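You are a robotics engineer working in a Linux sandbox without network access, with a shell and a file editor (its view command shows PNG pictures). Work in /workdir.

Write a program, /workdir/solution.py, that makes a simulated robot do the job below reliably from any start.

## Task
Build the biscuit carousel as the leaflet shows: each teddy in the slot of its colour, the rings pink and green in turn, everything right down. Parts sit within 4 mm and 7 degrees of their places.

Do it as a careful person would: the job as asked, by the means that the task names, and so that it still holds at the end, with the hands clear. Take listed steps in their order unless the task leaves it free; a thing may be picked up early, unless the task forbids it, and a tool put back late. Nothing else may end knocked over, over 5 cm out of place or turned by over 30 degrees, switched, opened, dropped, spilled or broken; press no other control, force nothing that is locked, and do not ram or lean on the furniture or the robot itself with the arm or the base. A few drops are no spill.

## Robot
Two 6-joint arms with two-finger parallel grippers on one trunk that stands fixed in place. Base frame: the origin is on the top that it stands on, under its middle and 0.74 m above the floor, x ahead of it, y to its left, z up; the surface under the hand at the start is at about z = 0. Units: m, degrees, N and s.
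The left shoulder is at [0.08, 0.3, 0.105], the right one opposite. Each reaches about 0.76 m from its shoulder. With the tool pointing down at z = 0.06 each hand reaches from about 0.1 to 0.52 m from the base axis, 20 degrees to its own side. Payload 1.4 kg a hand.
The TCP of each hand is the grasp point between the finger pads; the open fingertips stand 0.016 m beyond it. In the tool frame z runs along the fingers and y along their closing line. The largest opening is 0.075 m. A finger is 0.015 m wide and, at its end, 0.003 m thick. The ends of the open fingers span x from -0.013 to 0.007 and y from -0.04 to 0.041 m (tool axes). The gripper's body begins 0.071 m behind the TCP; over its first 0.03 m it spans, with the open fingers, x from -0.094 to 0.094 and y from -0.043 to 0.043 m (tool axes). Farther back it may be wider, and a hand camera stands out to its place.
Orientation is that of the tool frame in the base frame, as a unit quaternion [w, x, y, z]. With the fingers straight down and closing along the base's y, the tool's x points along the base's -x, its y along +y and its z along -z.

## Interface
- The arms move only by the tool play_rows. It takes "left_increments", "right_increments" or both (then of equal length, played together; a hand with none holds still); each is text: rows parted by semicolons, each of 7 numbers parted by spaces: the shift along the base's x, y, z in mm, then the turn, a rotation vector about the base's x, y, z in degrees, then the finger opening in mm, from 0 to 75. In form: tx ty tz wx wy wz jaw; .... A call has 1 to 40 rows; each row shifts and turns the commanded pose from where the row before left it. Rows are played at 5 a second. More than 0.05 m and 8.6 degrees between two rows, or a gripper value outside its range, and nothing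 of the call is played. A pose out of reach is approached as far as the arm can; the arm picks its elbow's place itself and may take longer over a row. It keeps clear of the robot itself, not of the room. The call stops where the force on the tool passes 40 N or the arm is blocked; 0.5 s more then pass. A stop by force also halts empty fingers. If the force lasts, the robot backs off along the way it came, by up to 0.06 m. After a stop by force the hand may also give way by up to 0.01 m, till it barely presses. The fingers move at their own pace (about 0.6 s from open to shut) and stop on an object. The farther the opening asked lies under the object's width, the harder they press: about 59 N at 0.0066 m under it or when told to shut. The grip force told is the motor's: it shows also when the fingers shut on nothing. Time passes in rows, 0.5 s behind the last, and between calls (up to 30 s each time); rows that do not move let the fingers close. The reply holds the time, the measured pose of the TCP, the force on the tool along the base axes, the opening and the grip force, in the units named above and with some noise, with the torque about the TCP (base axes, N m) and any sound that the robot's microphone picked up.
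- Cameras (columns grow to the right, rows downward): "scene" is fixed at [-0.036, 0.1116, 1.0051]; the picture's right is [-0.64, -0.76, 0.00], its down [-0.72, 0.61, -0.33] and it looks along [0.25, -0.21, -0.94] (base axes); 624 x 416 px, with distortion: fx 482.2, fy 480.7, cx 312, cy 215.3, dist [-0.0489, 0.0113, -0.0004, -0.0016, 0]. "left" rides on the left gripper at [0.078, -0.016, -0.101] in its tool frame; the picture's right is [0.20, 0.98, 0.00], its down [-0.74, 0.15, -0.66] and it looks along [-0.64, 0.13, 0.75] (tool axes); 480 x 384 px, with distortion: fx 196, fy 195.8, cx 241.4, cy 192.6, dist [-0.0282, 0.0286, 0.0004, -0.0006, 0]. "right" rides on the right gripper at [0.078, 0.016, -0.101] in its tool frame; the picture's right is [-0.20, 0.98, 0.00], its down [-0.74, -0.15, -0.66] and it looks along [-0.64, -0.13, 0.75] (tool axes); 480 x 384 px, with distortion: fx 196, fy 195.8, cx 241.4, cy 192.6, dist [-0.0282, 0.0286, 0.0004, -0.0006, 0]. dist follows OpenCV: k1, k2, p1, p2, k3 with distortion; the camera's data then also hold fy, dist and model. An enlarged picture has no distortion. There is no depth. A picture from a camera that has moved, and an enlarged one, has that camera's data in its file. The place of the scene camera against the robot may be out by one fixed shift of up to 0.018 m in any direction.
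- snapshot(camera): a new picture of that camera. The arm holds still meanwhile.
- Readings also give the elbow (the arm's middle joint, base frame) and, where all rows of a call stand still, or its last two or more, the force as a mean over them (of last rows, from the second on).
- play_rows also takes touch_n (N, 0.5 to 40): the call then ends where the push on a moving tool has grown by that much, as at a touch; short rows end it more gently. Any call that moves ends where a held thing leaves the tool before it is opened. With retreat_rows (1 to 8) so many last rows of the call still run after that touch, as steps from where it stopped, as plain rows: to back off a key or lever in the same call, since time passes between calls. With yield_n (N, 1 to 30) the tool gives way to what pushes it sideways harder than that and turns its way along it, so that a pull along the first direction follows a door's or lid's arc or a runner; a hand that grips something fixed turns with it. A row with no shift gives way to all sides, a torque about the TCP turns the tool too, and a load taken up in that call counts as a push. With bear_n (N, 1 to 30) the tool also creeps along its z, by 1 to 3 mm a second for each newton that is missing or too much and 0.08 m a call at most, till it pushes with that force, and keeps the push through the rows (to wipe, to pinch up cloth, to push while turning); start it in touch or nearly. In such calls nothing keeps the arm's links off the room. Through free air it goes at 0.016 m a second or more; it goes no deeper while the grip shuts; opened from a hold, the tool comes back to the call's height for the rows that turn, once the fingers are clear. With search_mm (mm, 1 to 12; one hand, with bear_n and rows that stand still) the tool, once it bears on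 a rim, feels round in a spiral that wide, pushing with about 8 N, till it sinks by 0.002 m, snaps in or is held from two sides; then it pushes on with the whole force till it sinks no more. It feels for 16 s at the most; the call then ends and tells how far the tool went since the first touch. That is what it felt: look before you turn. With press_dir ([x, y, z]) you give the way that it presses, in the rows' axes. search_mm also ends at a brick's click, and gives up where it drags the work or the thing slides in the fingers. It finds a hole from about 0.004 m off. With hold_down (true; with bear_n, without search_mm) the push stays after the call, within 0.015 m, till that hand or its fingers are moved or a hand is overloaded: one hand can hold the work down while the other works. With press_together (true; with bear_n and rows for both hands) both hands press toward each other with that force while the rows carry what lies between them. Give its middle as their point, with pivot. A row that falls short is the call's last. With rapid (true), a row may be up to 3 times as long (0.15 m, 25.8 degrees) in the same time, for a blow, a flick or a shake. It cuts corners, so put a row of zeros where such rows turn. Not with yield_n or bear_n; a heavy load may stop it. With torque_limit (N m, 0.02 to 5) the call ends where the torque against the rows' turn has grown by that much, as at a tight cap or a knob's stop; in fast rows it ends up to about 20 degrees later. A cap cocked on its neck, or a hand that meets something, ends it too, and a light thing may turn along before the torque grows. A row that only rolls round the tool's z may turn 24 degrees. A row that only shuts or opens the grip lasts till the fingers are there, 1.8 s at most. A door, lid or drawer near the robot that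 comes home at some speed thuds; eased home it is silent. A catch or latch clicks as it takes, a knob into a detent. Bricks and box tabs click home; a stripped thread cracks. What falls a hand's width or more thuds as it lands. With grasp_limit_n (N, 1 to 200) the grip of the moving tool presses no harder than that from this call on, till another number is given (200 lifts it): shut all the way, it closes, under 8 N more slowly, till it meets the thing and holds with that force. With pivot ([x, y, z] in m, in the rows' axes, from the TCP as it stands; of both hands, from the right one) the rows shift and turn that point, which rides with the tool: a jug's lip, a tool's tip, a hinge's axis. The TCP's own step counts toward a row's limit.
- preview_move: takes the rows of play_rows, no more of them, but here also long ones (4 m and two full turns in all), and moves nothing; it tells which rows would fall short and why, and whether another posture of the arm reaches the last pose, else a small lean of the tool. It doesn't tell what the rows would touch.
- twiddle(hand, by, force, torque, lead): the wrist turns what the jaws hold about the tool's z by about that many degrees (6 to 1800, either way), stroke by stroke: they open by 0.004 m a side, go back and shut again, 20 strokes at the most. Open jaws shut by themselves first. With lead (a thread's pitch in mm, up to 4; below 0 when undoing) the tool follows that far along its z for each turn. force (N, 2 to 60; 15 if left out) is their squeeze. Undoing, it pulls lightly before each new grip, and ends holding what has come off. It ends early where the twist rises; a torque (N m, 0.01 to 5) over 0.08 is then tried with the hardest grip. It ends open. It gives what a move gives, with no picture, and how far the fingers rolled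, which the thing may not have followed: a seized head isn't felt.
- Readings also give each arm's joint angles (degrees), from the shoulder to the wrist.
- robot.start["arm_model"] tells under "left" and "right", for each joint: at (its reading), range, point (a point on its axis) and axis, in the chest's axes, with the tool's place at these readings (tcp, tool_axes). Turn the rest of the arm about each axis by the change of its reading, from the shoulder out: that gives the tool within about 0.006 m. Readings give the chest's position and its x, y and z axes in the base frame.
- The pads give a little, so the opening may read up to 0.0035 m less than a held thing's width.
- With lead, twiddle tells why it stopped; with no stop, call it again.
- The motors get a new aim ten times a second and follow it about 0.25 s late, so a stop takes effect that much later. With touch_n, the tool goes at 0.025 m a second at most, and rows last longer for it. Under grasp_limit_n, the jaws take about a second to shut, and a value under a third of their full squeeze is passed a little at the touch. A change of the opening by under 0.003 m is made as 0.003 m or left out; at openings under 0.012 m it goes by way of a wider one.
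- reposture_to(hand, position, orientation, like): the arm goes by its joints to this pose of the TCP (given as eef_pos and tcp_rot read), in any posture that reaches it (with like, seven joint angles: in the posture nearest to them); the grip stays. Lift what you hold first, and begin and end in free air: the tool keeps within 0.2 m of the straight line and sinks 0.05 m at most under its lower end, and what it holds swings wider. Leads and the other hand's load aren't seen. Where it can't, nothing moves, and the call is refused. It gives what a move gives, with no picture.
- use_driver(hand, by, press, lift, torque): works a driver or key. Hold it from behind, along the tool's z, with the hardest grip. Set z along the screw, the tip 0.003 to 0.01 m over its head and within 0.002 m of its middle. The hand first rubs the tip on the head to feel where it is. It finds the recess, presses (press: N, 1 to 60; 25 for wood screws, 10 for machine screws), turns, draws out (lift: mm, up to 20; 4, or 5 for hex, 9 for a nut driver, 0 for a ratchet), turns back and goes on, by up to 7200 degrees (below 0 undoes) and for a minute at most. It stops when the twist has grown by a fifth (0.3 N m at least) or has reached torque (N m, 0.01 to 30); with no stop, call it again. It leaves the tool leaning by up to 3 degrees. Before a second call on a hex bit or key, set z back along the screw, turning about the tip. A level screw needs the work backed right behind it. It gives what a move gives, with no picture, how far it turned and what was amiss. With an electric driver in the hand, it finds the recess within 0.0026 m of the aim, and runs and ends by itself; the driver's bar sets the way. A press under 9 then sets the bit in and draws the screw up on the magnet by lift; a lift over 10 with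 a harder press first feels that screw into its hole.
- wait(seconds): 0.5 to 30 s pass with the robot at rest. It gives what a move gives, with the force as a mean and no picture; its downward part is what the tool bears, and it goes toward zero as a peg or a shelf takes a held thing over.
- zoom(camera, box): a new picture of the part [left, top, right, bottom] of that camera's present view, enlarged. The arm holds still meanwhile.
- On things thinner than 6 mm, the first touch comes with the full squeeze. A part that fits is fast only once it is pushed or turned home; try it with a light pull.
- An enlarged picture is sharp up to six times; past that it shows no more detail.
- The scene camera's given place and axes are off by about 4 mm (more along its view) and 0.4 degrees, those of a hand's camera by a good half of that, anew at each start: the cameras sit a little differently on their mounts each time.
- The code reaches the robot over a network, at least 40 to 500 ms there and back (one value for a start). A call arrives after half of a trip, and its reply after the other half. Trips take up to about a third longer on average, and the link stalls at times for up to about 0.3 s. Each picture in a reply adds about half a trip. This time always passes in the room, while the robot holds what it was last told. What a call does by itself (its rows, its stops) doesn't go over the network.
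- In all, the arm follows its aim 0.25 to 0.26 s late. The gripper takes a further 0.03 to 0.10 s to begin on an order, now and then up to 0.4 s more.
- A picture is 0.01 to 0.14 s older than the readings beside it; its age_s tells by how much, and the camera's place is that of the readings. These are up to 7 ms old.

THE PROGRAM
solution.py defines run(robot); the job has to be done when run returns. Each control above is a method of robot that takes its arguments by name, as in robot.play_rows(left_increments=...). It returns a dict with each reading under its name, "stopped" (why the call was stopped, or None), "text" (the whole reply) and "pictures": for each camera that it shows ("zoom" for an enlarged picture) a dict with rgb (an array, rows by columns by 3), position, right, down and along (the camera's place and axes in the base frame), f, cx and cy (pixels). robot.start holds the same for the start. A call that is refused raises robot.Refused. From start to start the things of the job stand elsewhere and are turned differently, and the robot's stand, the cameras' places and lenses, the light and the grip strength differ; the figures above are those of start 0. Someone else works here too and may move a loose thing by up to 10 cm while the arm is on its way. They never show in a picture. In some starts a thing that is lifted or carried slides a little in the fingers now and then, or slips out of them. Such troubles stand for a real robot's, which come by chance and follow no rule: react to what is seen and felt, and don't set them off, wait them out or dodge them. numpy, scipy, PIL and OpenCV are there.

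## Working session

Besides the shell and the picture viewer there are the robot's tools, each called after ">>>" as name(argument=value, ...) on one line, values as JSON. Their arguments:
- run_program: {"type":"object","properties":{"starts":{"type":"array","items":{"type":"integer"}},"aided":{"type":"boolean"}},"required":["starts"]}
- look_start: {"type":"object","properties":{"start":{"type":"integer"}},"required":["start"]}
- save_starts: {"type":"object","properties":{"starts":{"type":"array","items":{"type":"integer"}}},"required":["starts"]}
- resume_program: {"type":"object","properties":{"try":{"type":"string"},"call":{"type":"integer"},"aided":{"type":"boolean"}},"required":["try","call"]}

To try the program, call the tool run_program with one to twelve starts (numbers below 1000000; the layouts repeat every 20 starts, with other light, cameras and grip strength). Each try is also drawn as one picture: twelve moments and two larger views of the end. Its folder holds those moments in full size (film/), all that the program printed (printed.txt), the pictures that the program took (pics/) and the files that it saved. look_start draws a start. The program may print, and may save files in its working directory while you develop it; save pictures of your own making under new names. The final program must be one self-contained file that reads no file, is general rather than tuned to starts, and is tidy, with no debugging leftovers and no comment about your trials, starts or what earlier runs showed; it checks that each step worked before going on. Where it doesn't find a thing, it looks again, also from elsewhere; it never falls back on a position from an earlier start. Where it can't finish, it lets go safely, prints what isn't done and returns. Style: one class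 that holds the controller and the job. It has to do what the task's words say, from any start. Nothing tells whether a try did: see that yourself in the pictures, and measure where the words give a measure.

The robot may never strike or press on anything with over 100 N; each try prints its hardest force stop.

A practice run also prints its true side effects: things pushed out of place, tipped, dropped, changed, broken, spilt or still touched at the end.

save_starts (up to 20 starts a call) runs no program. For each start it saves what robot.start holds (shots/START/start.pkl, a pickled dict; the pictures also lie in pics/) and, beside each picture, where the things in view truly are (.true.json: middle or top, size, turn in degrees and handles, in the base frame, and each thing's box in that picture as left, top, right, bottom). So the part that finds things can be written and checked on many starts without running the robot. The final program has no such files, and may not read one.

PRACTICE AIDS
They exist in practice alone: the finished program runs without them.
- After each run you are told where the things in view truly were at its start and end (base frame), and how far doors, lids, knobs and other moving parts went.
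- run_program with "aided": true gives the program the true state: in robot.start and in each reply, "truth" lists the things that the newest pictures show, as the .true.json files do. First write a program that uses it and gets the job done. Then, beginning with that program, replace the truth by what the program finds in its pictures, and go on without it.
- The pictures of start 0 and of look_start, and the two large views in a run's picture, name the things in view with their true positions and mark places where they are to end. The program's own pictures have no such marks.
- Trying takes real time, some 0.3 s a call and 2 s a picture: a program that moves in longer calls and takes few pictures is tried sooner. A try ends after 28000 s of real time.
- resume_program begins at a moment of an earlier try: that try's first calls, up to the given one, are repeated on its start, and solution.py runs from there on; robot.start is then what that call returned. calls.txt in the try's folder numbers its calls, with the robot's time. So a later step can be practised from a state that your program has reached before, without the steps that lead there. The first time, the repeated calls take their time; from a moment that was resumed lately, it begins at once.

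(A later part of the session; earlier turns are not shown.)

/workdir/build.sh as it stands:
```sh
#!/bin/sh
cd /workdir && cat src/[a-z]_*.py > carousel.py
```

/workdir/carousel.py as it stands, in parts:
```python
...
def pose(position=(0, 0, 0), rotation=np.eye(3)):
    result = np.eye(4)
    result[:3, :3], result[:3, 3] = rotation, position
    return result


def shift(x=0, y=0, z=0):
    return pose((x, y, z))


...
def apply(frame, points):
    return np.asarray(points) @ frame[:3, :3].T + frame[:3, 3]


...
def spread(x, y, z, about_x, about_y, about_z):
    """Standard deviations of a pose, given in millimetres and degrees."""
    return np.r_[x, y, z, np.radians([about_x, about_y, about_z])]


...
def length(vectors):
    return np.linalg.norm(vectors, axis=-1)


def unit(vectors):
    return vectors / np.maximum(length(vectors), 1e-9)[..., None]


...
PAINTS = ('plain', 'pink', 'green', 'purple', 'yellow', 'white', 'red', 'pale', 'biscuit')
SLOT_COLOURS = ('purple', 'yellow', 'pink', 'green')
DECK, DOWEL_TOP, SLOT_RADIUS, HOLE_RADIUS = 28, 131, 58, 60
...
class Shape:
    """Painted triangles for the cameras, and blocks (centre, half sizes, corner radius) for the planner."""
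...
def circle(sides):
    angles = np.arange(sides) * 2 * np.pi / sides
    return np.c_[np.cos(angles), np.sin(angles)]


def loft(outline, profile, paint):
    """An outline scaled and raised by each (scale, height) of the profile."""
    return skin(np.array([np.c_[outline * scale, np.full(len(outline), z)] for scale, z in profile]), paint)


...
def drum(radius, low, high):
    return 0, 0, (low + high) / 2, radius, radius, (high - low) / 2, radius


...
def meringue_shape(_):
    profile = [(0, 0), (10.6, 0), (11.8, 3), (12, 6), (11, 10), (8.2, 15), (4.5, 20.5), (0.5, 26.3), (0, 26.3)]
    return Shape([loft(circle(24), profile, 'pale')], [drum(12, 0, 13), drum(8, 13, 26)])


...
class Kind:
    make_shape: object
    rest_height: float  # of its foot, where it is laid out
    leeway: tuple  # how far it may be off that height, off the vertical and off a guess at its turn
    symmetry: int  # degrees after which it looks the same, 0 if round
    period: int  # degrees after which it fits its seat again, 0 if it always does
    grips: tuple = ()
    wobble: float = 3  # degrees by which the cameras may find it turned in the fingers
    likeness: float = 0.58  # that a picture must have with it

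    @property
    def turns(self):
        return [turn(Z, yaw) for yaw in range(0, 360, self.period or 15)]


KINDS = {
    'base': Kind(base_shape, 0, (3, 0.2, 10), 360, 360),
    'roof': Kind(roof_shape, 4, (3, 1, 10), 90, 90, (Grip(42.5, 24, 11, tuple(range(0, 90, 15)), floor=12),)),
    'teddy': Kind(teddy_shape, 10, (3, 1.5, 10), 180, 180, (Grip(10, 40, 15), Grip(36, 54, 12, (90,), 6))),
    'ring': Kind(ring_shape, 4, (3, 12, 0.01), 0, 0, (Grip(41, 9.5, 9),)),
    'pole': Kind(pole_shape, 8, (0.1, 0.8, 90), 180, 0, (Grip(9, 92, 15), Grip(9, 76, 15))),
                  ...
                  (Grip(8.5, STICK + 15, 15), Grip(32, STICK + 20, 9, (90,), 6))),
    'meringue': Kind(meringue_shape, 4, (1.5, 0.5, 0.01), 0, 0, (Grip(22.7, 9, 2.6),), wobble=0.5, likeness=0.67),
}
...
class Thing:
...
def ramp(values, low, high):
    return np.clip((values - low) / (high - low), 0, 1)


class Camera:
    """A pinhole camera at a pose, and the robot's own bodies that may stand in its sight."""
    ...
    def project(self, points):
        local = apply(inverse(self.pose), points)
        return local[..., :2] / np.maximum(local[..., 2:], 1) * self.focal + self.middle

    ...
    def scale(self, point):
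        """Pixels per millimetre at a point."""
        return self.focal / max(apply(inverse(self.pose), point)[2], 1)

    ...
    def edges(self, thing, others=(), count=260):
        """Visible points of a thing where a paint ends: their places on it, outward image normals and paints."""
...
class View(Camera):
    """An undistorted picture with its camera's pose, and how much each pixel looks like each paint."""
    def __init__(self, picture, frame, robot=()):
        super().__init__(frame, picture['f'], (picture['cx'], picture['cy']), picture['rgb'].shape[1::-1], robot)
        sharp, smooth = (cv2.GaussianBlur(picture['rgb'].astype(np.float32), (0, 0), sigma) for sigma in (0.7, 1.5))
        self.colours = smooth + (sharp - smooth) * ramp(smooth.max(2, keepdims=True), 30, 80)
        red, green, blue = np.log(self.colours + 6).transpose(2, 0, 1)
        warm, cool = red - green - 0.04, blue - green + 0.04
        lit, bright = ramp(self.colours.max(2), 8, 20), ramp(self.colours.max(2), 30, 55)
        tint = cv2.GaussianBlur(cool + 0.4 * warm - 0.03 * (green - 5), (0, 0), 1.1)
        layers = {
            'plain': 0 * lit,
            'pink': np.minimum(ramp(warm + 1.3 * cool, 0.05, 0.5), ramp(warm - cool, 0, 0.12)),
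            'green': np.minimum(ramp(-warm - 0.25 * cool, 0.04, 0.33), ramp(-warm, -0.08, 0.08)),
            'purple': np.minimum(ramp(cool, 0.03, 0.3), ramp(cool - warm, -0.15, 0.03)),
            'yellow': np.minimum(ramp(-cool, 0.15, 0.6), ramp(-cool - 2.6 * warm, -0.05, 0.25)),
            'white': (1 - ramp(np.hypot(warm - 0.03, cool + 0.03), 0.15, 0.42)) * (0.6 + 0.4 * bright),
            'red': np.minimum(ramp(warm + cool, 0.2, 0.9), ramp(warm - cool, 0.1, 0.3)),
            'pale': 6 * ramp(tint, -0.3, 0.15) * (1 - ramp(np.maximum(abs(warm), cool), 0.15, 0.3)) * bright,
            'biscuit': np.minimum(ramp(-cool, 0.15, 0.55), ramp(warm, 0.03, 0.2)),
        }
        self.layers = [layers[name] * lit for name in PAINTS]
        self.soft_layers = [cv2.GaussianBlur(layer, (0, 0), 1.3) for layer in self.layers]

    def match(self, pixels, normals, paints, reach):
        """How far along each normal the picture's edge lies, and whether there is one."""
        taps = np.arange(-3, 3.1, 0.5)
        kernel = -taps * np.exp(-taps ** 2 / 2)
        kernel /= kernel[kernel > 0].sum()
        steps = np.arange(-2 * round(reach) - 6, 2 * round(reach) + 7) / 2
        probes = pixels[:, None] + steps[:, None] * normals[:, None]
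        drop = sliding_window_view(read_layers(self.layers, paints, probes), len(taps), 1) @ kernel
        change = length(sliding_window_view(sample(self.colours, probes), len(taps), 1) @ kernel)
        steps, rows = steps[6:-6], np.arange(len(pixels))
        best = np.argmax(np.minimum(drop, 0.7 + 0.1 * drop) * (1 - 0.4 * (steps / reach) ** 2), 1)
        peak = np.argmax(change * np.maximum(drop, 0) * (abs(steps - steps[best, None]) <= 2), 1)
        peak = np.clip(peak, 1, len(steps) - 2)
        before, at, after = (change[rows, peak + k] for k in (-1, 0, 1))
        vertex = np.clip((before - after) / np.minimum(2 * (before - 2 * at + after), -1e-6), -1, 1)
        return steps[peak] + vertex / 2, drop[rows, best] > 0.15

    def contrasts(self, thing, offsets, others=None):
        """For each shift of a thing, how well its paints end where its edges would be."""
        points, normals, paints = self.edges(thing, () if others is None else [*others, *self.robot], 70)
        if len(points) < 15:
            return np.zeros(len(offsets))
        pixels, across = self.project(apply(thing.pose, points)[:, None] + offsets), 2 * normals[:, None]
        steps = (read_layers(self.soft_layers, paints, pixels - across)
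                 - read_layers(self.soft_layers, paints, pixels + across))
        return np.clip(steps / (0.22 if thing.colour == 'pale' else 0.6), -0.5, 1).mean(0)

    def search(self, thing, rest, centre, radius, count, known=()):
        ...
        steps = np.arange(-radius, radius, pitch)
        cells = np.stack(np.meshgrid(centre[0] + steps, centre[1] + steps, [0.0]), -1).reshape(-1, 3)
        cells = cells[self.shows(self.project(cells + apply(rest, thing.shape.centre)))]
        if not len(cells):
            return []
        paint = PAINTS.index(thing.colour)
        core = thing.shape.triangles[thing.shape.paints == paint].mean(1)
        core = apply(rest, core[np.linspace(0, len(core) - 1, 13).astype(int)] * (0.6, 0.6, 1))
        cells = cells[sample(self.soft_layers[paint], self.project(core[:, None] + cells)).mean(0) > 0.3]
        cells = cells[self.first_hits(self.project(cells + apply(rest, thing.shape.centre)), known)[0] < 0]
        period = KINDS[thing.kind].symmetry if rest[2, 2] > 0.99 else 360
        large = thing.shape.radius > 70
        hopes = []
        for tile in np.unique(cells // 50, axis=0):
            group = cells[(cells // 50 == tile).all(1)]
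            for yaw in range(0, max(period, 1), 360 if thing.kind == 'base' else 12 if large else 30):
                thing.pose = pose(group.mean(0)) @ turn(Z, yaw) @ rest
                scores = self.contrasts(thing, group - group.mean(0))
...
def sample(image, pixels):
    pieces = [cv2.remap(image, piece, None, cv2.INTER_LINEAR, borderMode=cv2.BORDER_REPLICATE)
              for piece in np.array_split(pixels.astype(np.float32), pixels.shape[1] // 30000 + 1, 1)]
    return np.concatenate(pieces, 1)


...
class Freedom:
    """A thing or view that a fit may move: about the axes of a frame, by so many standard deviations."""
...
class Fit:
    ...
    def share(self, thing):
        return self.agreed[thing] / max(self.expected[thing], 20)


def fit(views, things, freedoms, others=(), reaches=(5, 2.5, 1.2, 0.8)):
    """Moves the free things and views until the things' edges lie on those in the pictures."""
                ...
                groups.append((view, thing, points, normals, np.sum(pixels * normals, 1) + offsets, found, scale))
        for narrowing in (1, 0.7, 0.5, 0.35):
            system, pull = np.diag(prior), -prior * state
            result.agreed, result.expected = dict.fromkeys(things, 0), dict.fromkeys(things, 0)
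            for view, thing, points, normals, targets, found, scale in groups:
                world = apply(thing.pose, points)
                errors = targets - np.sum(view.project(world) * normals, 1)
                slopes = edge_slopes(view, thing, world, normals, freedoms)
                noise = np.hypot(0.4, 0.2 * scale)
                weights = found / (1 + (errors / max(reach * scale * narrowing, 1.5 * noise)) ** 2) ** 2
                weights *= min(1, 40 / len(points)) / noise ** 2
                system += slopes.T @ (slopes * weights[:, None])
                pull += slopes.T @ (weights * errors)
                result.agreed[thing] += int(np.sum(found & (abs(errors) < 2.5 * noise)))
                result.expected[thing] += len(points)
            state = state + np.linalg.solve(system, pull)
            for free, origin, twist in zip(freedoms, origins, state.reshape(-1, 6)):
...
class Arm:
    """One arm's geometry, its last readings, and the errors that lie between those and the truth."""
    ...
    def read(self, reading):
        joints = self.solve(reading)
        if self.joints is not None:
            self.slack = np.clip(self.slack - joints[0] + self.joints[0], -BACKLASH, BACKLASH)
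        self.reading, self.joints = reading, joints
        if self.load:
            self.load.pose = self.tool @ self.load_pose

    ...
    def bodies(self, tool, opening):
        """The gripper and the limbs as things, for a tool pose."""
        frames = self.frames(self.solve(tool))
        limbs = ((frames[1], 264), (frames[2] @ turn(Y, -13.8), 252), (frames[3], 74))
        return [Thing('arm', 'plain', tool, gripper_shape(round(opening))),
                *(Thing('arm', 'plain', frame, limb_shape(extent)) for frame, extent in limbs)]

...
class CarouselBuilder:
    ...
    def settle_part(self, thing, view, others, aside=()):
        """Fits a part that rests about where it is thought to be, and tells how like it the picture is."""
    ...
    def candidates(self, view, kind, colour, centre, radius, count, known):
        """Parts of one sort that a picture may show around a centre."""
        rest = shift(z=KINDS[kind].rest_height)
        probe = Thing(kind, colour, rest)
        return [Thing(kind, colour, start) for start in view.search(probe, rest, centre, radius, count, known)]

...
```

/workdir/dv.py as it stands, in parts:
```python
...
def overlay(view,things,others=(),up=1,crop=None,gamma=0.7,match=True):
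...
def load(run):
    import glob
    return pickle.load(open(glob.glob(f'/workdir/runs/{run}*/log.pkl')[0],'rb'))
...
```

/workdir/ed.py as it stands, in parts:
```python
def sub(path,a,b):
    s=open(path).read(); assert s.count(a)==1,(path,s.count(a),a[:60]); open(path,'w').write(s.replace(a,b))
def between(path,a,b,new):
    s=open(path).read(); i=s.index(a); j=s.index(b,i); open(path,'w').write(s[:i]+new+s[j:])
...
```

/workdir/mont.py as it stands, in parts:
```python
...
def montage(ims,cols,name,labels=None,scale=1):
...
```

View /workdir/v/m.png

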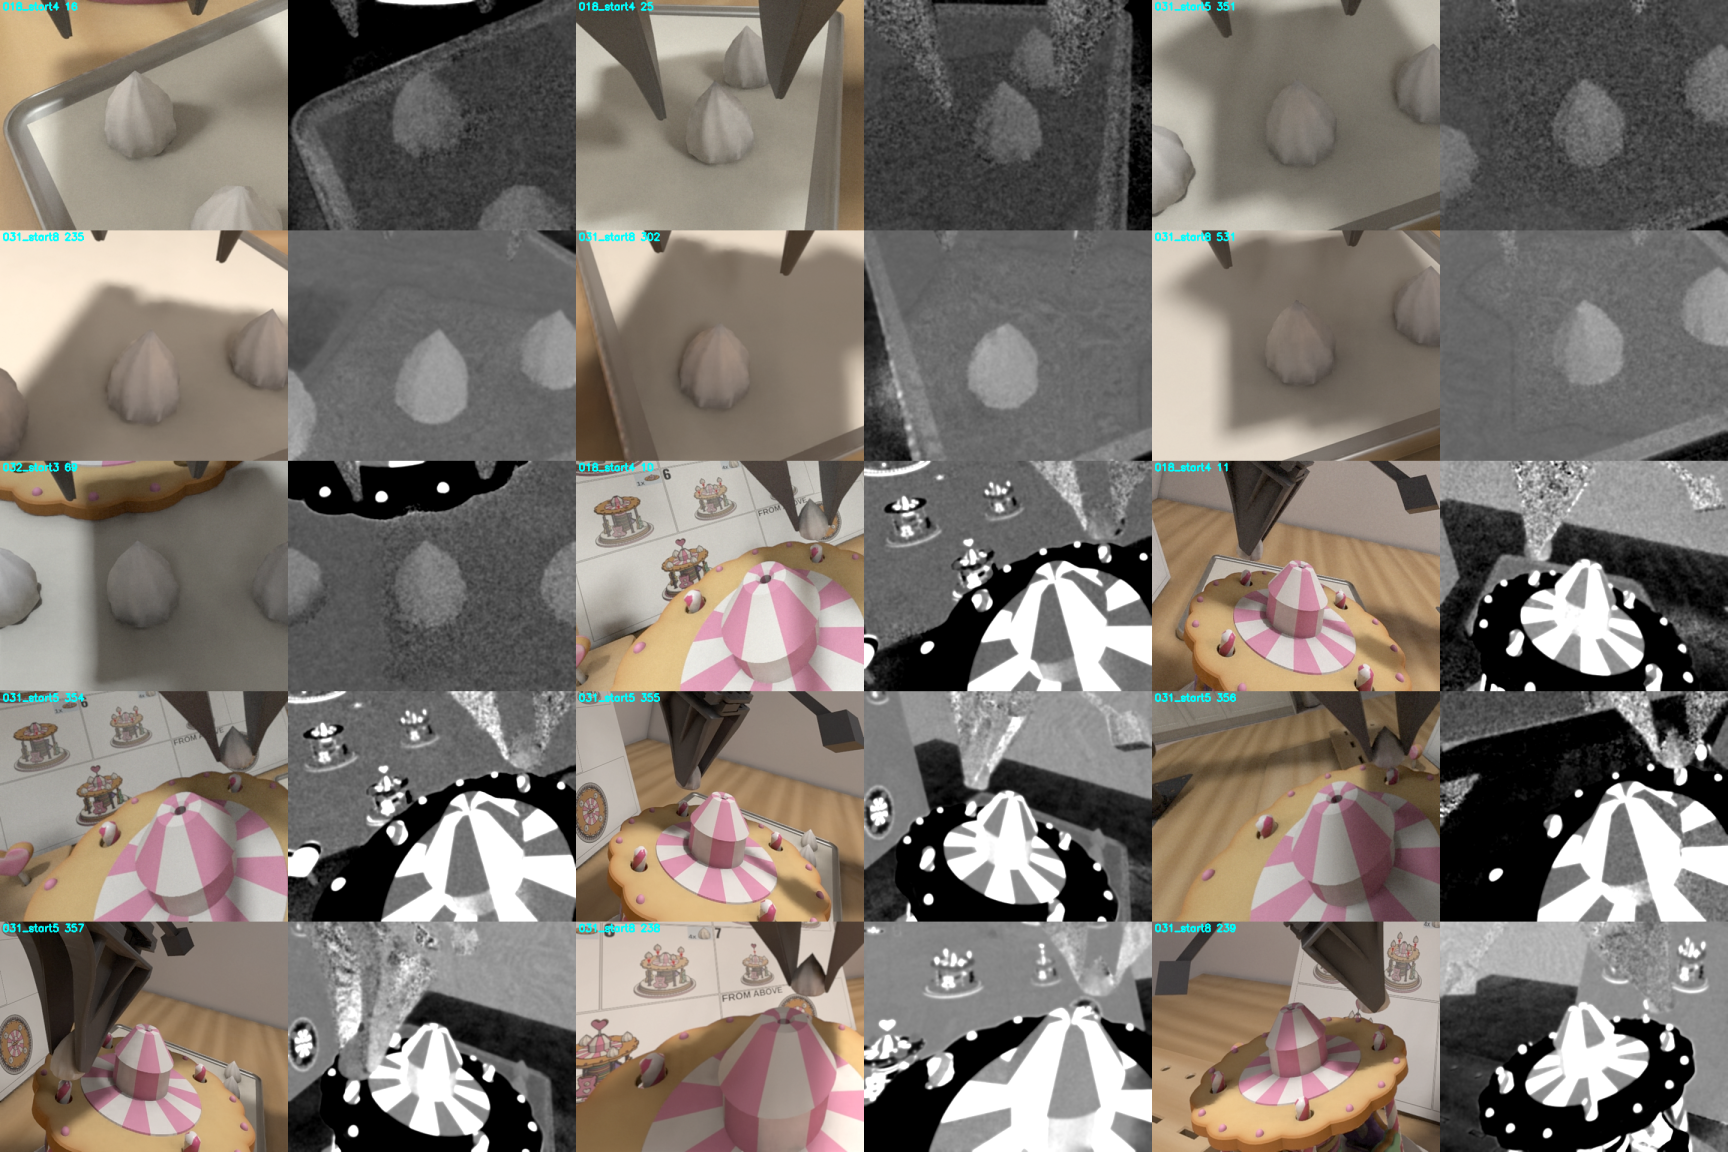

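```bash
cd /workdir; export OMP_NUM_THREADS=1 OPENBLAS_NUM_THREADS=1; cat ed.py; cp carousel.py car_old.py; python3 - <<'E'
from ed import *
sub(V,"""        tint = cv2.GaussianBlur(cool + 0.4 * warm - 0.03 * (green - 5), (0, 0), 1.1)
""","")
sub(V,"""            'pale': 6 * ramp(tint, -0.3, 0.15) * (1 - ramp(np.maximum(abs(warm), cool), 0.15, 0.3)) * bright,
""","""            'pale': 5 * ramp(cv2.GaussianBlur(warm + cool, (0, 0), 1.3), -0.25, 0.2),
""")
sub(V,"""        change = length(sliding_window_view(sample(self.colours, probes), len(taps), 1) @ kernel)
        steps, rows = steps[6:-6], np.arange(len(pixels))
""","""        colours = sample(self.colours, probes)
        change = length(sliding_window_view(colours, len(taps), 1) @ kernel)
        if paints[0] == PALE:
            drop = np.clip(drop, -0.1, 0.3) + np.minimum(1.5 * change / (length(colours[:, 6:-6]) + 30), 0.4)
        steps, rows = steps[6:-6], np.arange(len(pixels))
""")
sub(V,"""        pixels, across = self.project(apply(thing.pose, points)[:, None] + offsets), 2 * normals[:, None]
""","""        pixels = self.project(apply(thing.pose, points)[:, None] + offsets)
        across = max(2, 2.5 * KINDS[thing.kind].roughness * self.scale(thing.centre)) * normals[:, None]
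""")
sub(V,"(0.22 if thing.colour == 'pale' else 0.6)","(0.35 if thing.colour == 'pale' else 0.6)")
sub(V,"""        cells = cells[sample(self.soft_layers[paint], self.project(core[:, None] + cells)).mean(0) > 0.3]
""","""        layer = self.soft_layers[PAINTS.index('white') if paint == PALE else paint]
        cells = cells[sample(layer, self.project(core[:, None] + cells)).mean(0) > (0.55 if paint == PALE else 0.3)]
""")
sub(V,"noise = np.hypot(0.4, 0.2 * scale)","noise = np.hypot(0.4, KINDS[thing.kind].roughness * scale)")
sub(B,"SLOT_COLOURS =","PALE = PAINTS.index('pale')  # a white that is only a shade pinker than baking paper\nSLOT_COLOURS =")
sub(B,"    likeness: float = 0.58  # that a picture must have with it\n","    likeness: float = 0.58  # that a picture must have with it\n    roughness: float = 0.2  # by which its outline departs from the mesh\n")
sub(B,"wobble=0.5, likeness=0.67)","wobble=0.5, likeness=0.67, roughness=0.45)")
E
./build.sh; cat > mb1.py <<'E'
import sys, dv, cv2, numpy as np, pickle, importlib
C=importlib.import_module(sys.argv[1]); typs=sys.argv[2].split(',')
from carousel import *
O=pickle.load(open('mb.pkl','rb')); rng=np.random.default_rng(0)
class B(C.CarouselBuilder):
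    def __init__(s): pass
b=B()
def mk(o):
    v=o['v']; view=C.View(dict(rgb=cv2.imdecode(v['rgb'],1),f=v['f'],cx=v['c'][0],cy=v['c'][1]),v['pose'])
    for name,(tool,w) in zip(('left','right'),v['tools']): view.robot+=C.Arm(name,o['start']).bodies(tool,w)
    return view
res=[]
for i,o in enumerate(O):
    if o['typ'] not in typs: continue
    v=o['v']; view=mk(o); known=[C.Thing(*t) for t in v['things'] if t[0]!='meringue']
    if o['typ']=='survey':
        for t in b.candidates(view,'meringue','pale',v['centre']*(1,1,0),200,12,known):
            l=b.settle_part(t,view,known); e=min(length((t.centre-m)[:2]) for m in o['M']); res.append((i,l,e,0,t.pose))
    else:
        m=min(o['M'],key=lambda m:length(m-v['centre'])); true=length(m-v['centre'])<12 and any(length(t[0]-m)<3 for t in o['T'])
        tries=[C.Thing('meringue','pale',shift(*v['centre'][:2]+rng.normal(0,2,2),4)) for _ in range(3)]
        ls=[b.settle_part(t,view,known) for t in tries]
        P=np.array([t.centre for t in tries]); k=int(np.argsort(ls)[1])
        res.append((i,ls[k],length((P[k]-m)[:2]) if true else 99,np.ptp(P,axis=0).max(),tries[k].pose))
        if o['typ']=='locate': print(o['run'],o['k'],'%.2f'%ls[k],(P[k]-m).round(1),np.ptp(P,axis=0).round(1))
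pickle.dump(res,open('mb_res.pkl','wb'))
r=np.array([x[1:4] for x in res]); T=r[r[:,1]<7]; F=r[r[:,1]>15]
print('true',len(T),np.percentile(T[:,0],[0,5,25,50,75]).round(2),'err',np.percentile(T[:,1],[50,90]).round(1),'spread',np.percentile(T[:,2],[50,90,100]).round(1),'mid',len(r)-len(T)-len(F))
if len(F): print('false',len(F),np.percentile(F[:,0],[50,90,95,99,100]).round(2))
E
(python3 mb1.py car_old check; python3 mb1.py car_old locate | tail -2) > o1.txt & python3 mb1.py carousel check; python3 mb1.py carousel locate; wait; echo OLD; cat o1.txt
```

```text
def sub(path,a,b):
    s=open(path).read(); assert s.count(a)==1,(path,s.count(a),a[:60]); open(path,'w').write(s.replace(a,b))
def between(path,a,b,new):
    s=open(path).read(); i=s.index(a); j=s.index(b,i); open(path,'w').write(s[:i]+new+s[j:])
A,B,V,D,J=['src/'+n+'.py' for n in('a_geometry','b_shapes','c_vision','d_arm','e_job')]
true 83 [0.68 0.73 0.8  0.85 0.92] err [2.9 4.4] spread [0.2 4.7 8.9] mid 17
false 257 [0.47 0.64 0.69 0.73 0.95]
018_start4 8 0.81 [ 5.7 -1.   2.5] [0.1 0.1 0.2]
018_start4 9 0.85 [6.1 0.3 2.2] [0.  0.1 0. ]
018_start4 16 0.86 [ 3.9 -2.1  2.7] [0.  0.1 0.1]
018_start4 17 0.83 [ 4.4 -1.9  2.4] [0.2 0.5 0.3]
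018_start4 24 0.92 [4.9 0.6 2.4] [0. 0. 0.]
018_start4 25 0.91 [5.3 1.8 1.7] [0.1 0.2 0.2]
018_start4 32 0.94 [ 3.7 -0.7  1.7] [0.1 0.  0.1]
018_start4 33 0.95 [ 2.7 -0.9  3. ] [0.3 0.  0.1]
031_start5 351 0.92 [ 0.9 -0.2  1.4] [3.2 0.8 1.9]
031_start5 352 0.97 [0.8 0.1 1.8] [0.4 0.3 0.6]
031_start5 353 0.95 [0.6 0.6 1.7] [0.1 0.  0.1]
031_start8 235 0.99 [-6.3  0.8 -1.1] [0.5 0.2 0.1]
031_start8 236 0.94 [-3.   5.5  0.6] [0.  0.1 0.1]
031_start8 237 0.75 [-2.9  5.7 -1.4] [0.  0.1 0. ]
031_start8 302 1.00 [-2.   2.5  0.6] [0.1 0.1 0.1]
031_start8 303 0.99 [-2.7  3.7  2. ] [0. 0. 0.]
031_start8 304 0.84 [-2.8  4.2  0.3] [0.1 0.1 0.1]
031_start8 531 0.91 [-0.1 -1.6  2.9] [0. 0. 0.]
031_start8 532 0.88 [-0.3 -0.6  3.3] [0. 0. 0.]
031_start8 533 0.85 [-0.6 -0.3  3.1] [0.1 0.2 0.2]
032_start3 69 0.92 [1.2 0.7 1.9] [0.1 0.  0.1]
032_start3 70 0.89 [ 0.1 -0.3  3.1] [0.  0.1 0.1]
032_start3 71 0.88 [-0.3 -1.1  2.9] [0.2 0.1 0.2]
032_start6 62 0.90 [-0.5 -1.8  2. ] [1.3 1.8 1.5]
032_start6 63 0.96 [-1.1 -1.9  1.9] [0.4 0.1 0.2]
032_start6 64 0.96 [-1.1 -2.   1.5] [0. 0. 0.]
032_start6 65 0.89 [-1.2 -0.5  2.3] [0.  0.  0.1]
032_start6 66 0.80 [-0.   0.6  2.8] [0.  0.2 0.1]
032_start6 67 0.76 [-0.5  0.7  3. ] [1.5 4.8 4.4]
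032_start6 68 0.87 [-1.7  0.1  2.1] [0.9 0.7 0.4]
032_start6 69 0.88 [-0.6 -0.9  2. ] [0.  0.2 0.1]
032_start6 70 0.89 [-1.2 -0.2  1.9] [0.3 0.9 0.5]
true 32 [0.75 0.78 0.86 0.9  0.94] err [2. 6.] spread [0.1 0.9 4.8] mid 0
OLD
true 92 [0.47 0.54 0.62 0.65 0.69] err [2.4 3.9] spread [0.3 1.3 3.4] mid 8
false 257 [0.41 0.54 0.59 0.64 0.76]
032_start6 70 0.54 [-0.6 -3.2 -1.1] [0.4 1.5 1.5]
true 30 [0.28 0.42 0.68 0.73 0.77] err [2.7 5.7] spread [0.2 2.7 6.6] mid 2
```

```bash
cd /workdir; export OMP_NUM_THREADS=1 OPENBLAS_NUM_THREADS=1; cat > mb2.py <<'E'
import sys, dv, cv2, numpy as np, pickle
import carousel as C
from carousel import *
from mont import montage
O=pickle.load(open('mb.pkl','rb')); R=pickle.load(open('mb_res.pkl','rb'))
def mk(o):
    v=o['v']; view=C.View(dict(rgb=cv2.imdecode(v['rgb'],1),f=v['f'],cx=v['c'][0],cy=v['c'][1]),v['pose'])
    for name,(tool,w) in zip(('left','right'),v['tools']): view.robot+=C.Arm(name,o['start']).bodies(tool,w)
    return view
sel=[r for r in R if eval(sys.argv[1],dict(l=r[1],e=r[2],s=r[3]))]; print(len(sel)); sel=sel[::max(1,len(sel)//int(sys.argv[2]))][:int(sys.argv[2])]
ims=[];lab=[]
for i,l,e,s,P in sel:
    view=mk(O[i]); t=Thing('meringue','pale',P); up=max(1,int(round(4.5/view.scale(t.centre))))
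    ims.append(dv.overlay(view,[t],up=up,crop=(t.centre,110))[::-1,::-1]); lab.append('%s:%d %.2f e%.0f s%.0f'%(O[i]['run'][2:3]+O[i]['run'][-1],O[i]['k'],l,e,s))
montage(ims,7,'m',lab)
E
python3 mb1.py carousel check; python3 mb2.py "(6<e<15 or (e<15 and s>3)) or (e>15 and l>0.69)" 35
```

```text
true 83 [0.68 0.73 0.8  0.85 0.92] err [2.9 4.4] spread [0.2 4.7 8.9] mid 17
false 257 [0.47 0.64 0.69 0.73 0.95]
41
```

View /workdir/v/m.png

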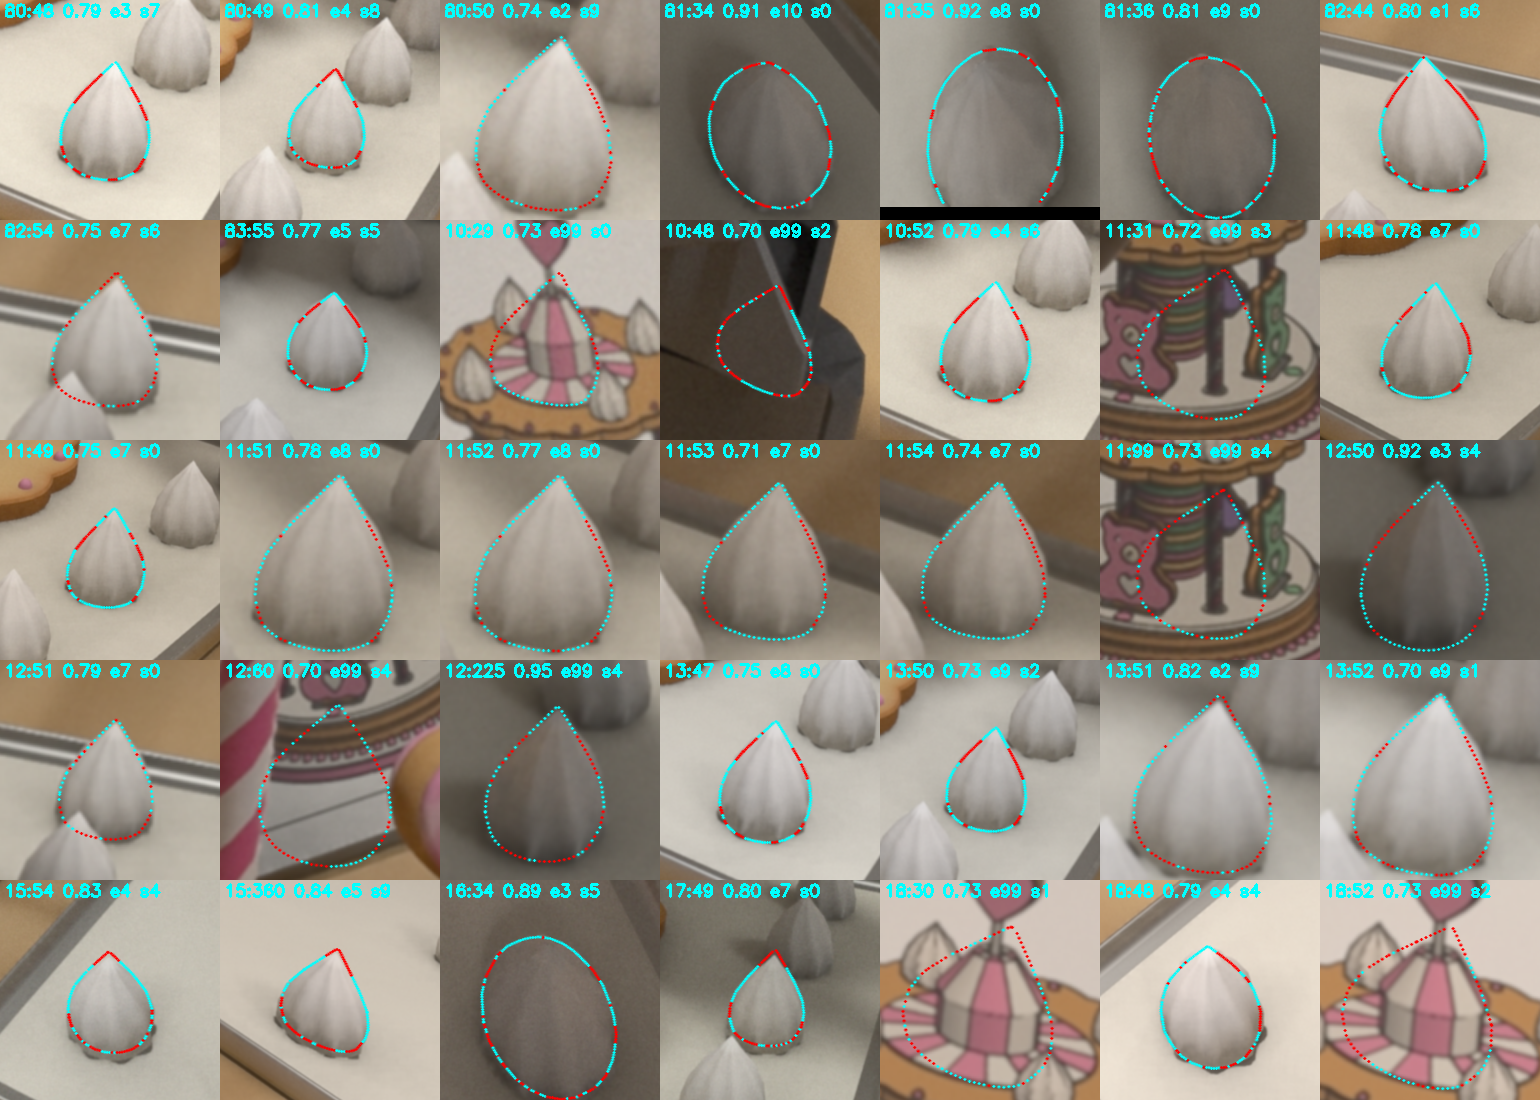

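```bash
cd /workdir; export OMP_NUM_THREADS=1 OPENBLAS_NUM_THREADS=1; cat > mb3.py <<'E'
import sys, dv, cv2, numpy as np, pickle
import carousel as C
from carousel import *
O=pickle.load(open('mb.pkl','rb'))
def mk(o):
    v=o['v']; view=C.View(dict(rgb=cv2.imdecode(v['rgb'],1),f=v['f'],cx=v['c'][0],cy=v['c'][1]),v['pose'])
    for name,(tool,w) in zip(('left','right'),v['tools']): view.robot+=C.Arm(name,o['start']).bodies(tool,w)
    return view
V=[]
for o in O:
    if o['typ'] not in('check','locate'): continue
    v=o['v']; m=min(o['M'],key=lambda m:length(m-v['centre']))
    if length(m-v['centre'])<12 and any(length(t[0]-m)<3 for t in o['T']): V.append((mk(o),m))
print([t for t in O[0]['v']['truth'] if 'meringue' in t['name']][:1])
prof=np.array([(10.6, 0), (11.8, 3), (12, 6), (11.7,8),(11, 10),(9.7,12.5), (8.2, 15),(6.4,18), (4.5, 20.5),(2.5,23.5), (0.5, 26.3)])
for it in range(4):
    shape=Shape([loft(circle(24),[(0,0),*prof,(0,prof[-1][1])],'pale')],[drum(12,0,13)])
    rows=[]
    for view,m in V:
        t=Thing('meringue','pale',shift(*m[:2],4),shape); d=unit(t.centre-view.pose[:3,3]); x=unit(np.cross(d,Z)); F=pose(t.centre,np.c_[x,np.cross(d,x),d])
        r=fit([view],[t],[Freedom(t,F,spread(6,6,0.1,0.1,0.1,0.1))],[],(6,4,2.5,1.5,1.2))
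        if r.share(t)<0.5: continue
        P,n,pa=view.edges(t,view.robot); sc=view.scale(t.centre); off,found=view.match(view.project(apply(t.pose,P)),n,pa,2*sc)
        rows+=[(p[2],o/sc,np.degrees(np.arcsin(-d[2]))) for p,o,f in zip(P,off,found) if f]
    rows=np.array(rows); k=np.abs(rows[:,0][:,None]-prof[:,1]).argmin(1)
    med=np.array([np.median(rows[k==j,1]) for j in range(len(prof))]); print(med.round(2),[int((k==j).sum()) for j in range(len(prof))])
    prof[:-1,0]+=med[:-1]; prof[-1,1]+=0.5*med[-1]; print(prof.round(1).tolist())
E
python3 mb3.py
```

```text
[{'name': 'meringue', 'centre': [0.267, -0.217, 0.017], 'size': [0.024, 0.024, 0.026], 'yaw': -87.0, 'tilt': 0, 'foot_top_z': [0.004, 0.03]}]
[ 0.47  0.33  0.14  0.11  0.3   0.53  0.73  0.59  0.44  0.06 -0.05] [4778, 3116, 2301, 1847, 1866, 1372, 784, 1317, 704, 788, 515]
[[11.1, 0.0], [12.1, 3.0], [12.1, 6.0], [11.8, 8.0], [11.3, 10.0], [10.2, 12.5], [8.9, 15.0], [7.0, 18.0], [4.9, 20.5], [2.6, 23.5], [0.5, 26.3]]
[ 0.19  0.06  0.    0.05  0.08  0.21  0.15  0.23  0.11 -0.02 -0.05] [5277, 3327, 1932, 1126, 1909, 1352, 1696, 1204, 693, 739, 492]
[[11.3, 0.0], [12.2, 3.0], [12.1, 6.0], [11.9, 8.0], [11.4, 10.0], [10.4, 12.5], [9.1, 15.0], [7.2, 18.0], [5.0, 20.5], [2.5, 23.5], [0.5, 26.3]]
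[ 0.07  0.    0.01 -0.    0.04  0.07  0.06  0.07  0.04 -0.01 -0.02] [5626, 3161, 1595, 1255, 1644, 1956, 1274, 1549, 660, 723, 489]
[[11.3, 0.0], [12.2, 3.0], [12.2, 6.0], [11.9, 8.0], [11.4, 10.0], [10.5, 12.5], [9.1, 15.0], [7.3, 18.0], [5.1, 20.5], [2.5, 23.5], [0.5, 26.2]]
[ 0.   -0.01  0.    0.    0.02  0.02  0.03  0.02  0.02  0.   -0.01] [5903, 2890, 1684, 1131, 1616, 2069, 1236, 1603, 654, 708, 492]
[[11.3, 0.0], [12.2, 3.0], [12.2, 6.0], [11.9, 8.0], [11.4, 10.0], [10.5, 12.5], [9.2, 15.0], [7.3, 18.0], [5.1, 20.5], [2.5, 23.5], [0.5, 26.2]]
```

```bash
cd /workdir; export OMP_NUM_THREADS=1 OPENBLAS_NUM_THREADS=1; python3 - <<'E'
from ed import *
sub(B,"[(0, 0), (10.6, 0), (11.8, 3), (12, 6), (11, 10), (8.2, 15), (4.5, 20.5), (0.5, 26.3), (0, 26.3)]","[(0, 0), (11.3, 0), (12.2, 3), (12.1, 6.5), (11.3, 10.3), (9.2, 15), (6.4, 19.2), (0.5, 26.2), (0, 26.2)]")
E
./build.sh; (python3 mb1.py carousel check;  python3 mb1.py carousel locate) > o1.txt & sleep 100; cat o1.txt; wait; time python3 mb1.py carousel survey;  python3 mb2.py "(e>15 and l>0.72)" 35
```

```text
true 96 [0.65 0.71 0.77 0.84 0.92] err [2.4 4. ] spread [0.1 0.6 6.9] mid 4
false 257 [0.47 0.63 0.67 0.74 0.92]
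018_start4 8 0.83 [ 6.  -3.2  0.4] [0.  0.1 0.1]
018_start4 9 0.83 [ 6.5 -2.8  0.1] [0. 0. 0.]
018_start4 16 0.83 [ 4.9  0.6 -0.2] [0. 0. 0.]
018_start4 17 0.83 [ 5.7  1.3 -0.1] [0.1 0.2 0.1]
018_start4 24 0.91 [ 6.1 -1.7 -0. ] [0. 0. 0.]
018_start4 25 0.90 [ 6.3 -0.5 -0.1] [0.  0.  0.1]
018_start4 32 0.93 [ 6.  -1.1 -0.7] [0. 0. 0.]
018_start4 33 0.93 [ 5.6 -1.3  0.4] [0.3 0.1 0.1]
031_start5 351 0.92 [ 1.8 -0.5  0.2] [4.6 0.2 1.3]
031_start5 352 0.95 [2.1 0.5 0.4] [0.1 0.1 0.1]
031_start5 353 0.95 [ 3.3  1.6 -0.3] [0.1 0.1 0.1]
031_start8 235 0.99 [-3.6 -0.5 -3.5] [0.3 0.1 0.2]
031_start8 236 0.93 [-1.5  2.5 -2.1] [0.  0.1 0.1]
031_start8 237 0.77 [-1.3  1.6 -3.7] [0.  0.1 0. ]
031_start8 302 1.00 [ 0.9  1.2 -2.8] [0.1 0.  0.1]
031_start8 303 0.98 [-1.4  0.9 -1.2] [0. 0. 0.]
031_start8 304 0.82 [-1.4  1.2 -2.4] [0.1 0.4 0.2]
031_start8 531 0.91 [ 1.7 -2.2  0.8] [0.1 0.  0.1]
031_start8 532 0.87 [ 1.2 -2.9  0.5] [0.1 0.1 0.1]
031_start8 533 0.84 [ 1.3 -2.7  1. ] [0. 0. 0.]
032_start3 69 0.92 [ 3.1  0.8 -0.1] [0. 0. 0.]
032_start3 70 0.91 [2.3 1.2 0.3] [0.1 0.2 0.2]
032_start3 71 0.87 [1.9 0.7 0.7] [0.2 0.1 0.1]
032_start6 62 0.89 [ 0.1 -1.2  0.5] [0.1 0.1 0.1]
032_start6 63 0.97 [ 1.2 -1.7 -0.4] [0.2 0.1 0.1]
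032_start6 64 0.97 [ 1.5 -1.7 -0.4] [0. 0. 0.]
032_start6 65 0.90 [-0.2 -2.2  0.1] [0.  0.  0.1]
032_start6 66 0.81 [-0.5 -2.1 -0. ] [0. 0. 0.]
032_start6 67 0.77 [-0.9 -1.4  1.4] [3.5 1.  1.8]
032_start6 68 0.90 [-1.7  0.   1.3] [0. 0. 0.]
032_start6 69 0.88 [-0.3 -2.4  0.1] [0.  0.1 0.1]
032_start6 70 0.88 [-1.1 -1.7  0.5] [0.1 0.7 0.4]
true 31 [0.77 0.79 0.85 0.9  0.93] err [2.4 6.1] spread [0.1 0.4 4.6] mid 1
true 97 [0.55 0.67 0.72 0.79 0.82] err [2.6 5. ] spread [0. 0. 0.] mid 11
false 1755 [0.44 0.65 0.69 0.77 0.85]
64
real	1m4.824s
user	1m3.366s
sys	0m0.768s
```

View /workdir/v/m.png

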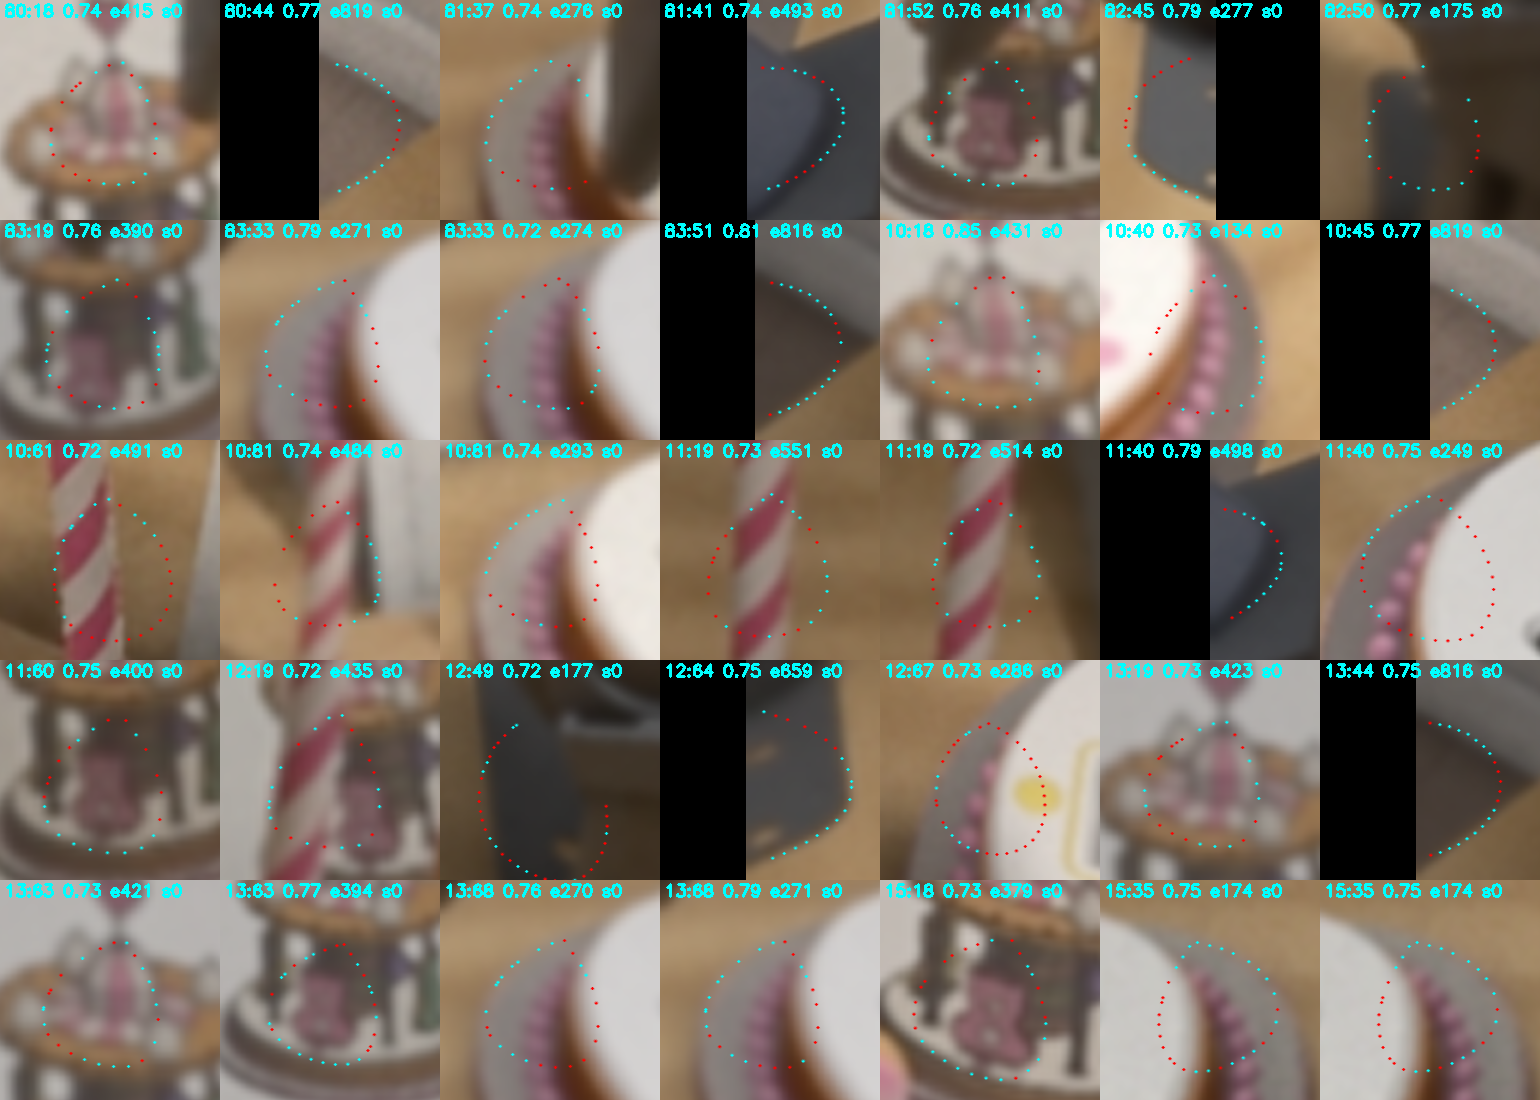

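```bash
cd /workdir; export OMP_NUM_THREADS=1 OPENBLAS_NUM_THREADS=1; python3 - <<'E'
from ed import *
between(V,"        layer = self.soft_layers[PAINTS.index('white') if","        cells = cells[self.first_hits","""        pixels = self.project(core[:, None] + cells)
        shades, whites = (sample(self.soft_layers[each], pixels) for each in (paint, PAINTS.index('white')))
        cells = cells[(whites.min(0) > 0.5) & (shades.std(0) < 0.25) if paint == PALE else shades.mean(0) > 0.3]
""")
s=open('mb1.py').read()
s=s.replace("        for t in b.candidates(","        n0=len(res)\n        for t in b.candidates(").replace("    else:\n        m=min","""        for m in o['M']:
            t=C.Thing('meringue','pale',shift(*m[:2],4))
            if abs(m-v['centre'])[:2].max()<190 and len(view.edges(t,known+view.robot)[0])>0.8*len(C.Camera(view.pose,view.focal,view.middle+2000,view.size+4000).edges(t)[0]):
                best=max([r[1] for r in res[n0:] if length((r[4][:3,3]-m)[:2])<12]+[0]); rec.append(best)
                if best<0.6: print('missed',o['run'],o['k'],m,round(best,2),round(view.scale(m),2))
    else:
        m=min""").replace("res=[]","res=[]; rec=[]")
s+="if rec: print('recall',len(rec),np.percentile(rec,[5,10,25,50]))\n"
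open('mb1.py','w').write(s)
E
./build.sh;  time python3 mb1.py carousel survey;  python3 mb2.py "(e>15 and l>0.66)" 21
```

```text
missed 028_start0 45 [ 223. -424.   17.] 0.59 0.71
missed 028_start1 53 [ 256. -413.   17.] 0 1.42
missed 028_start3 52 [ 220. -421.   17.] 0.58 0.74
missed 031_start0 46 [ 222. -374.   17.] 0 0.8
missed 031_start7 48 [ 230. -410.   17.] 0.56 0.78
true 110 [0.58 0.67 0.72 0.79 0.82] err [2.6 4.9] spread [0. 0. 0.] mid 11
false 1559 [0.34 0.53 0.59 0.7  0.82]
recall 95 [0.6  0.67 0.71 0.77]
27
real	0m55.010s
user	0m53.511s
sys	0m1.039s
```

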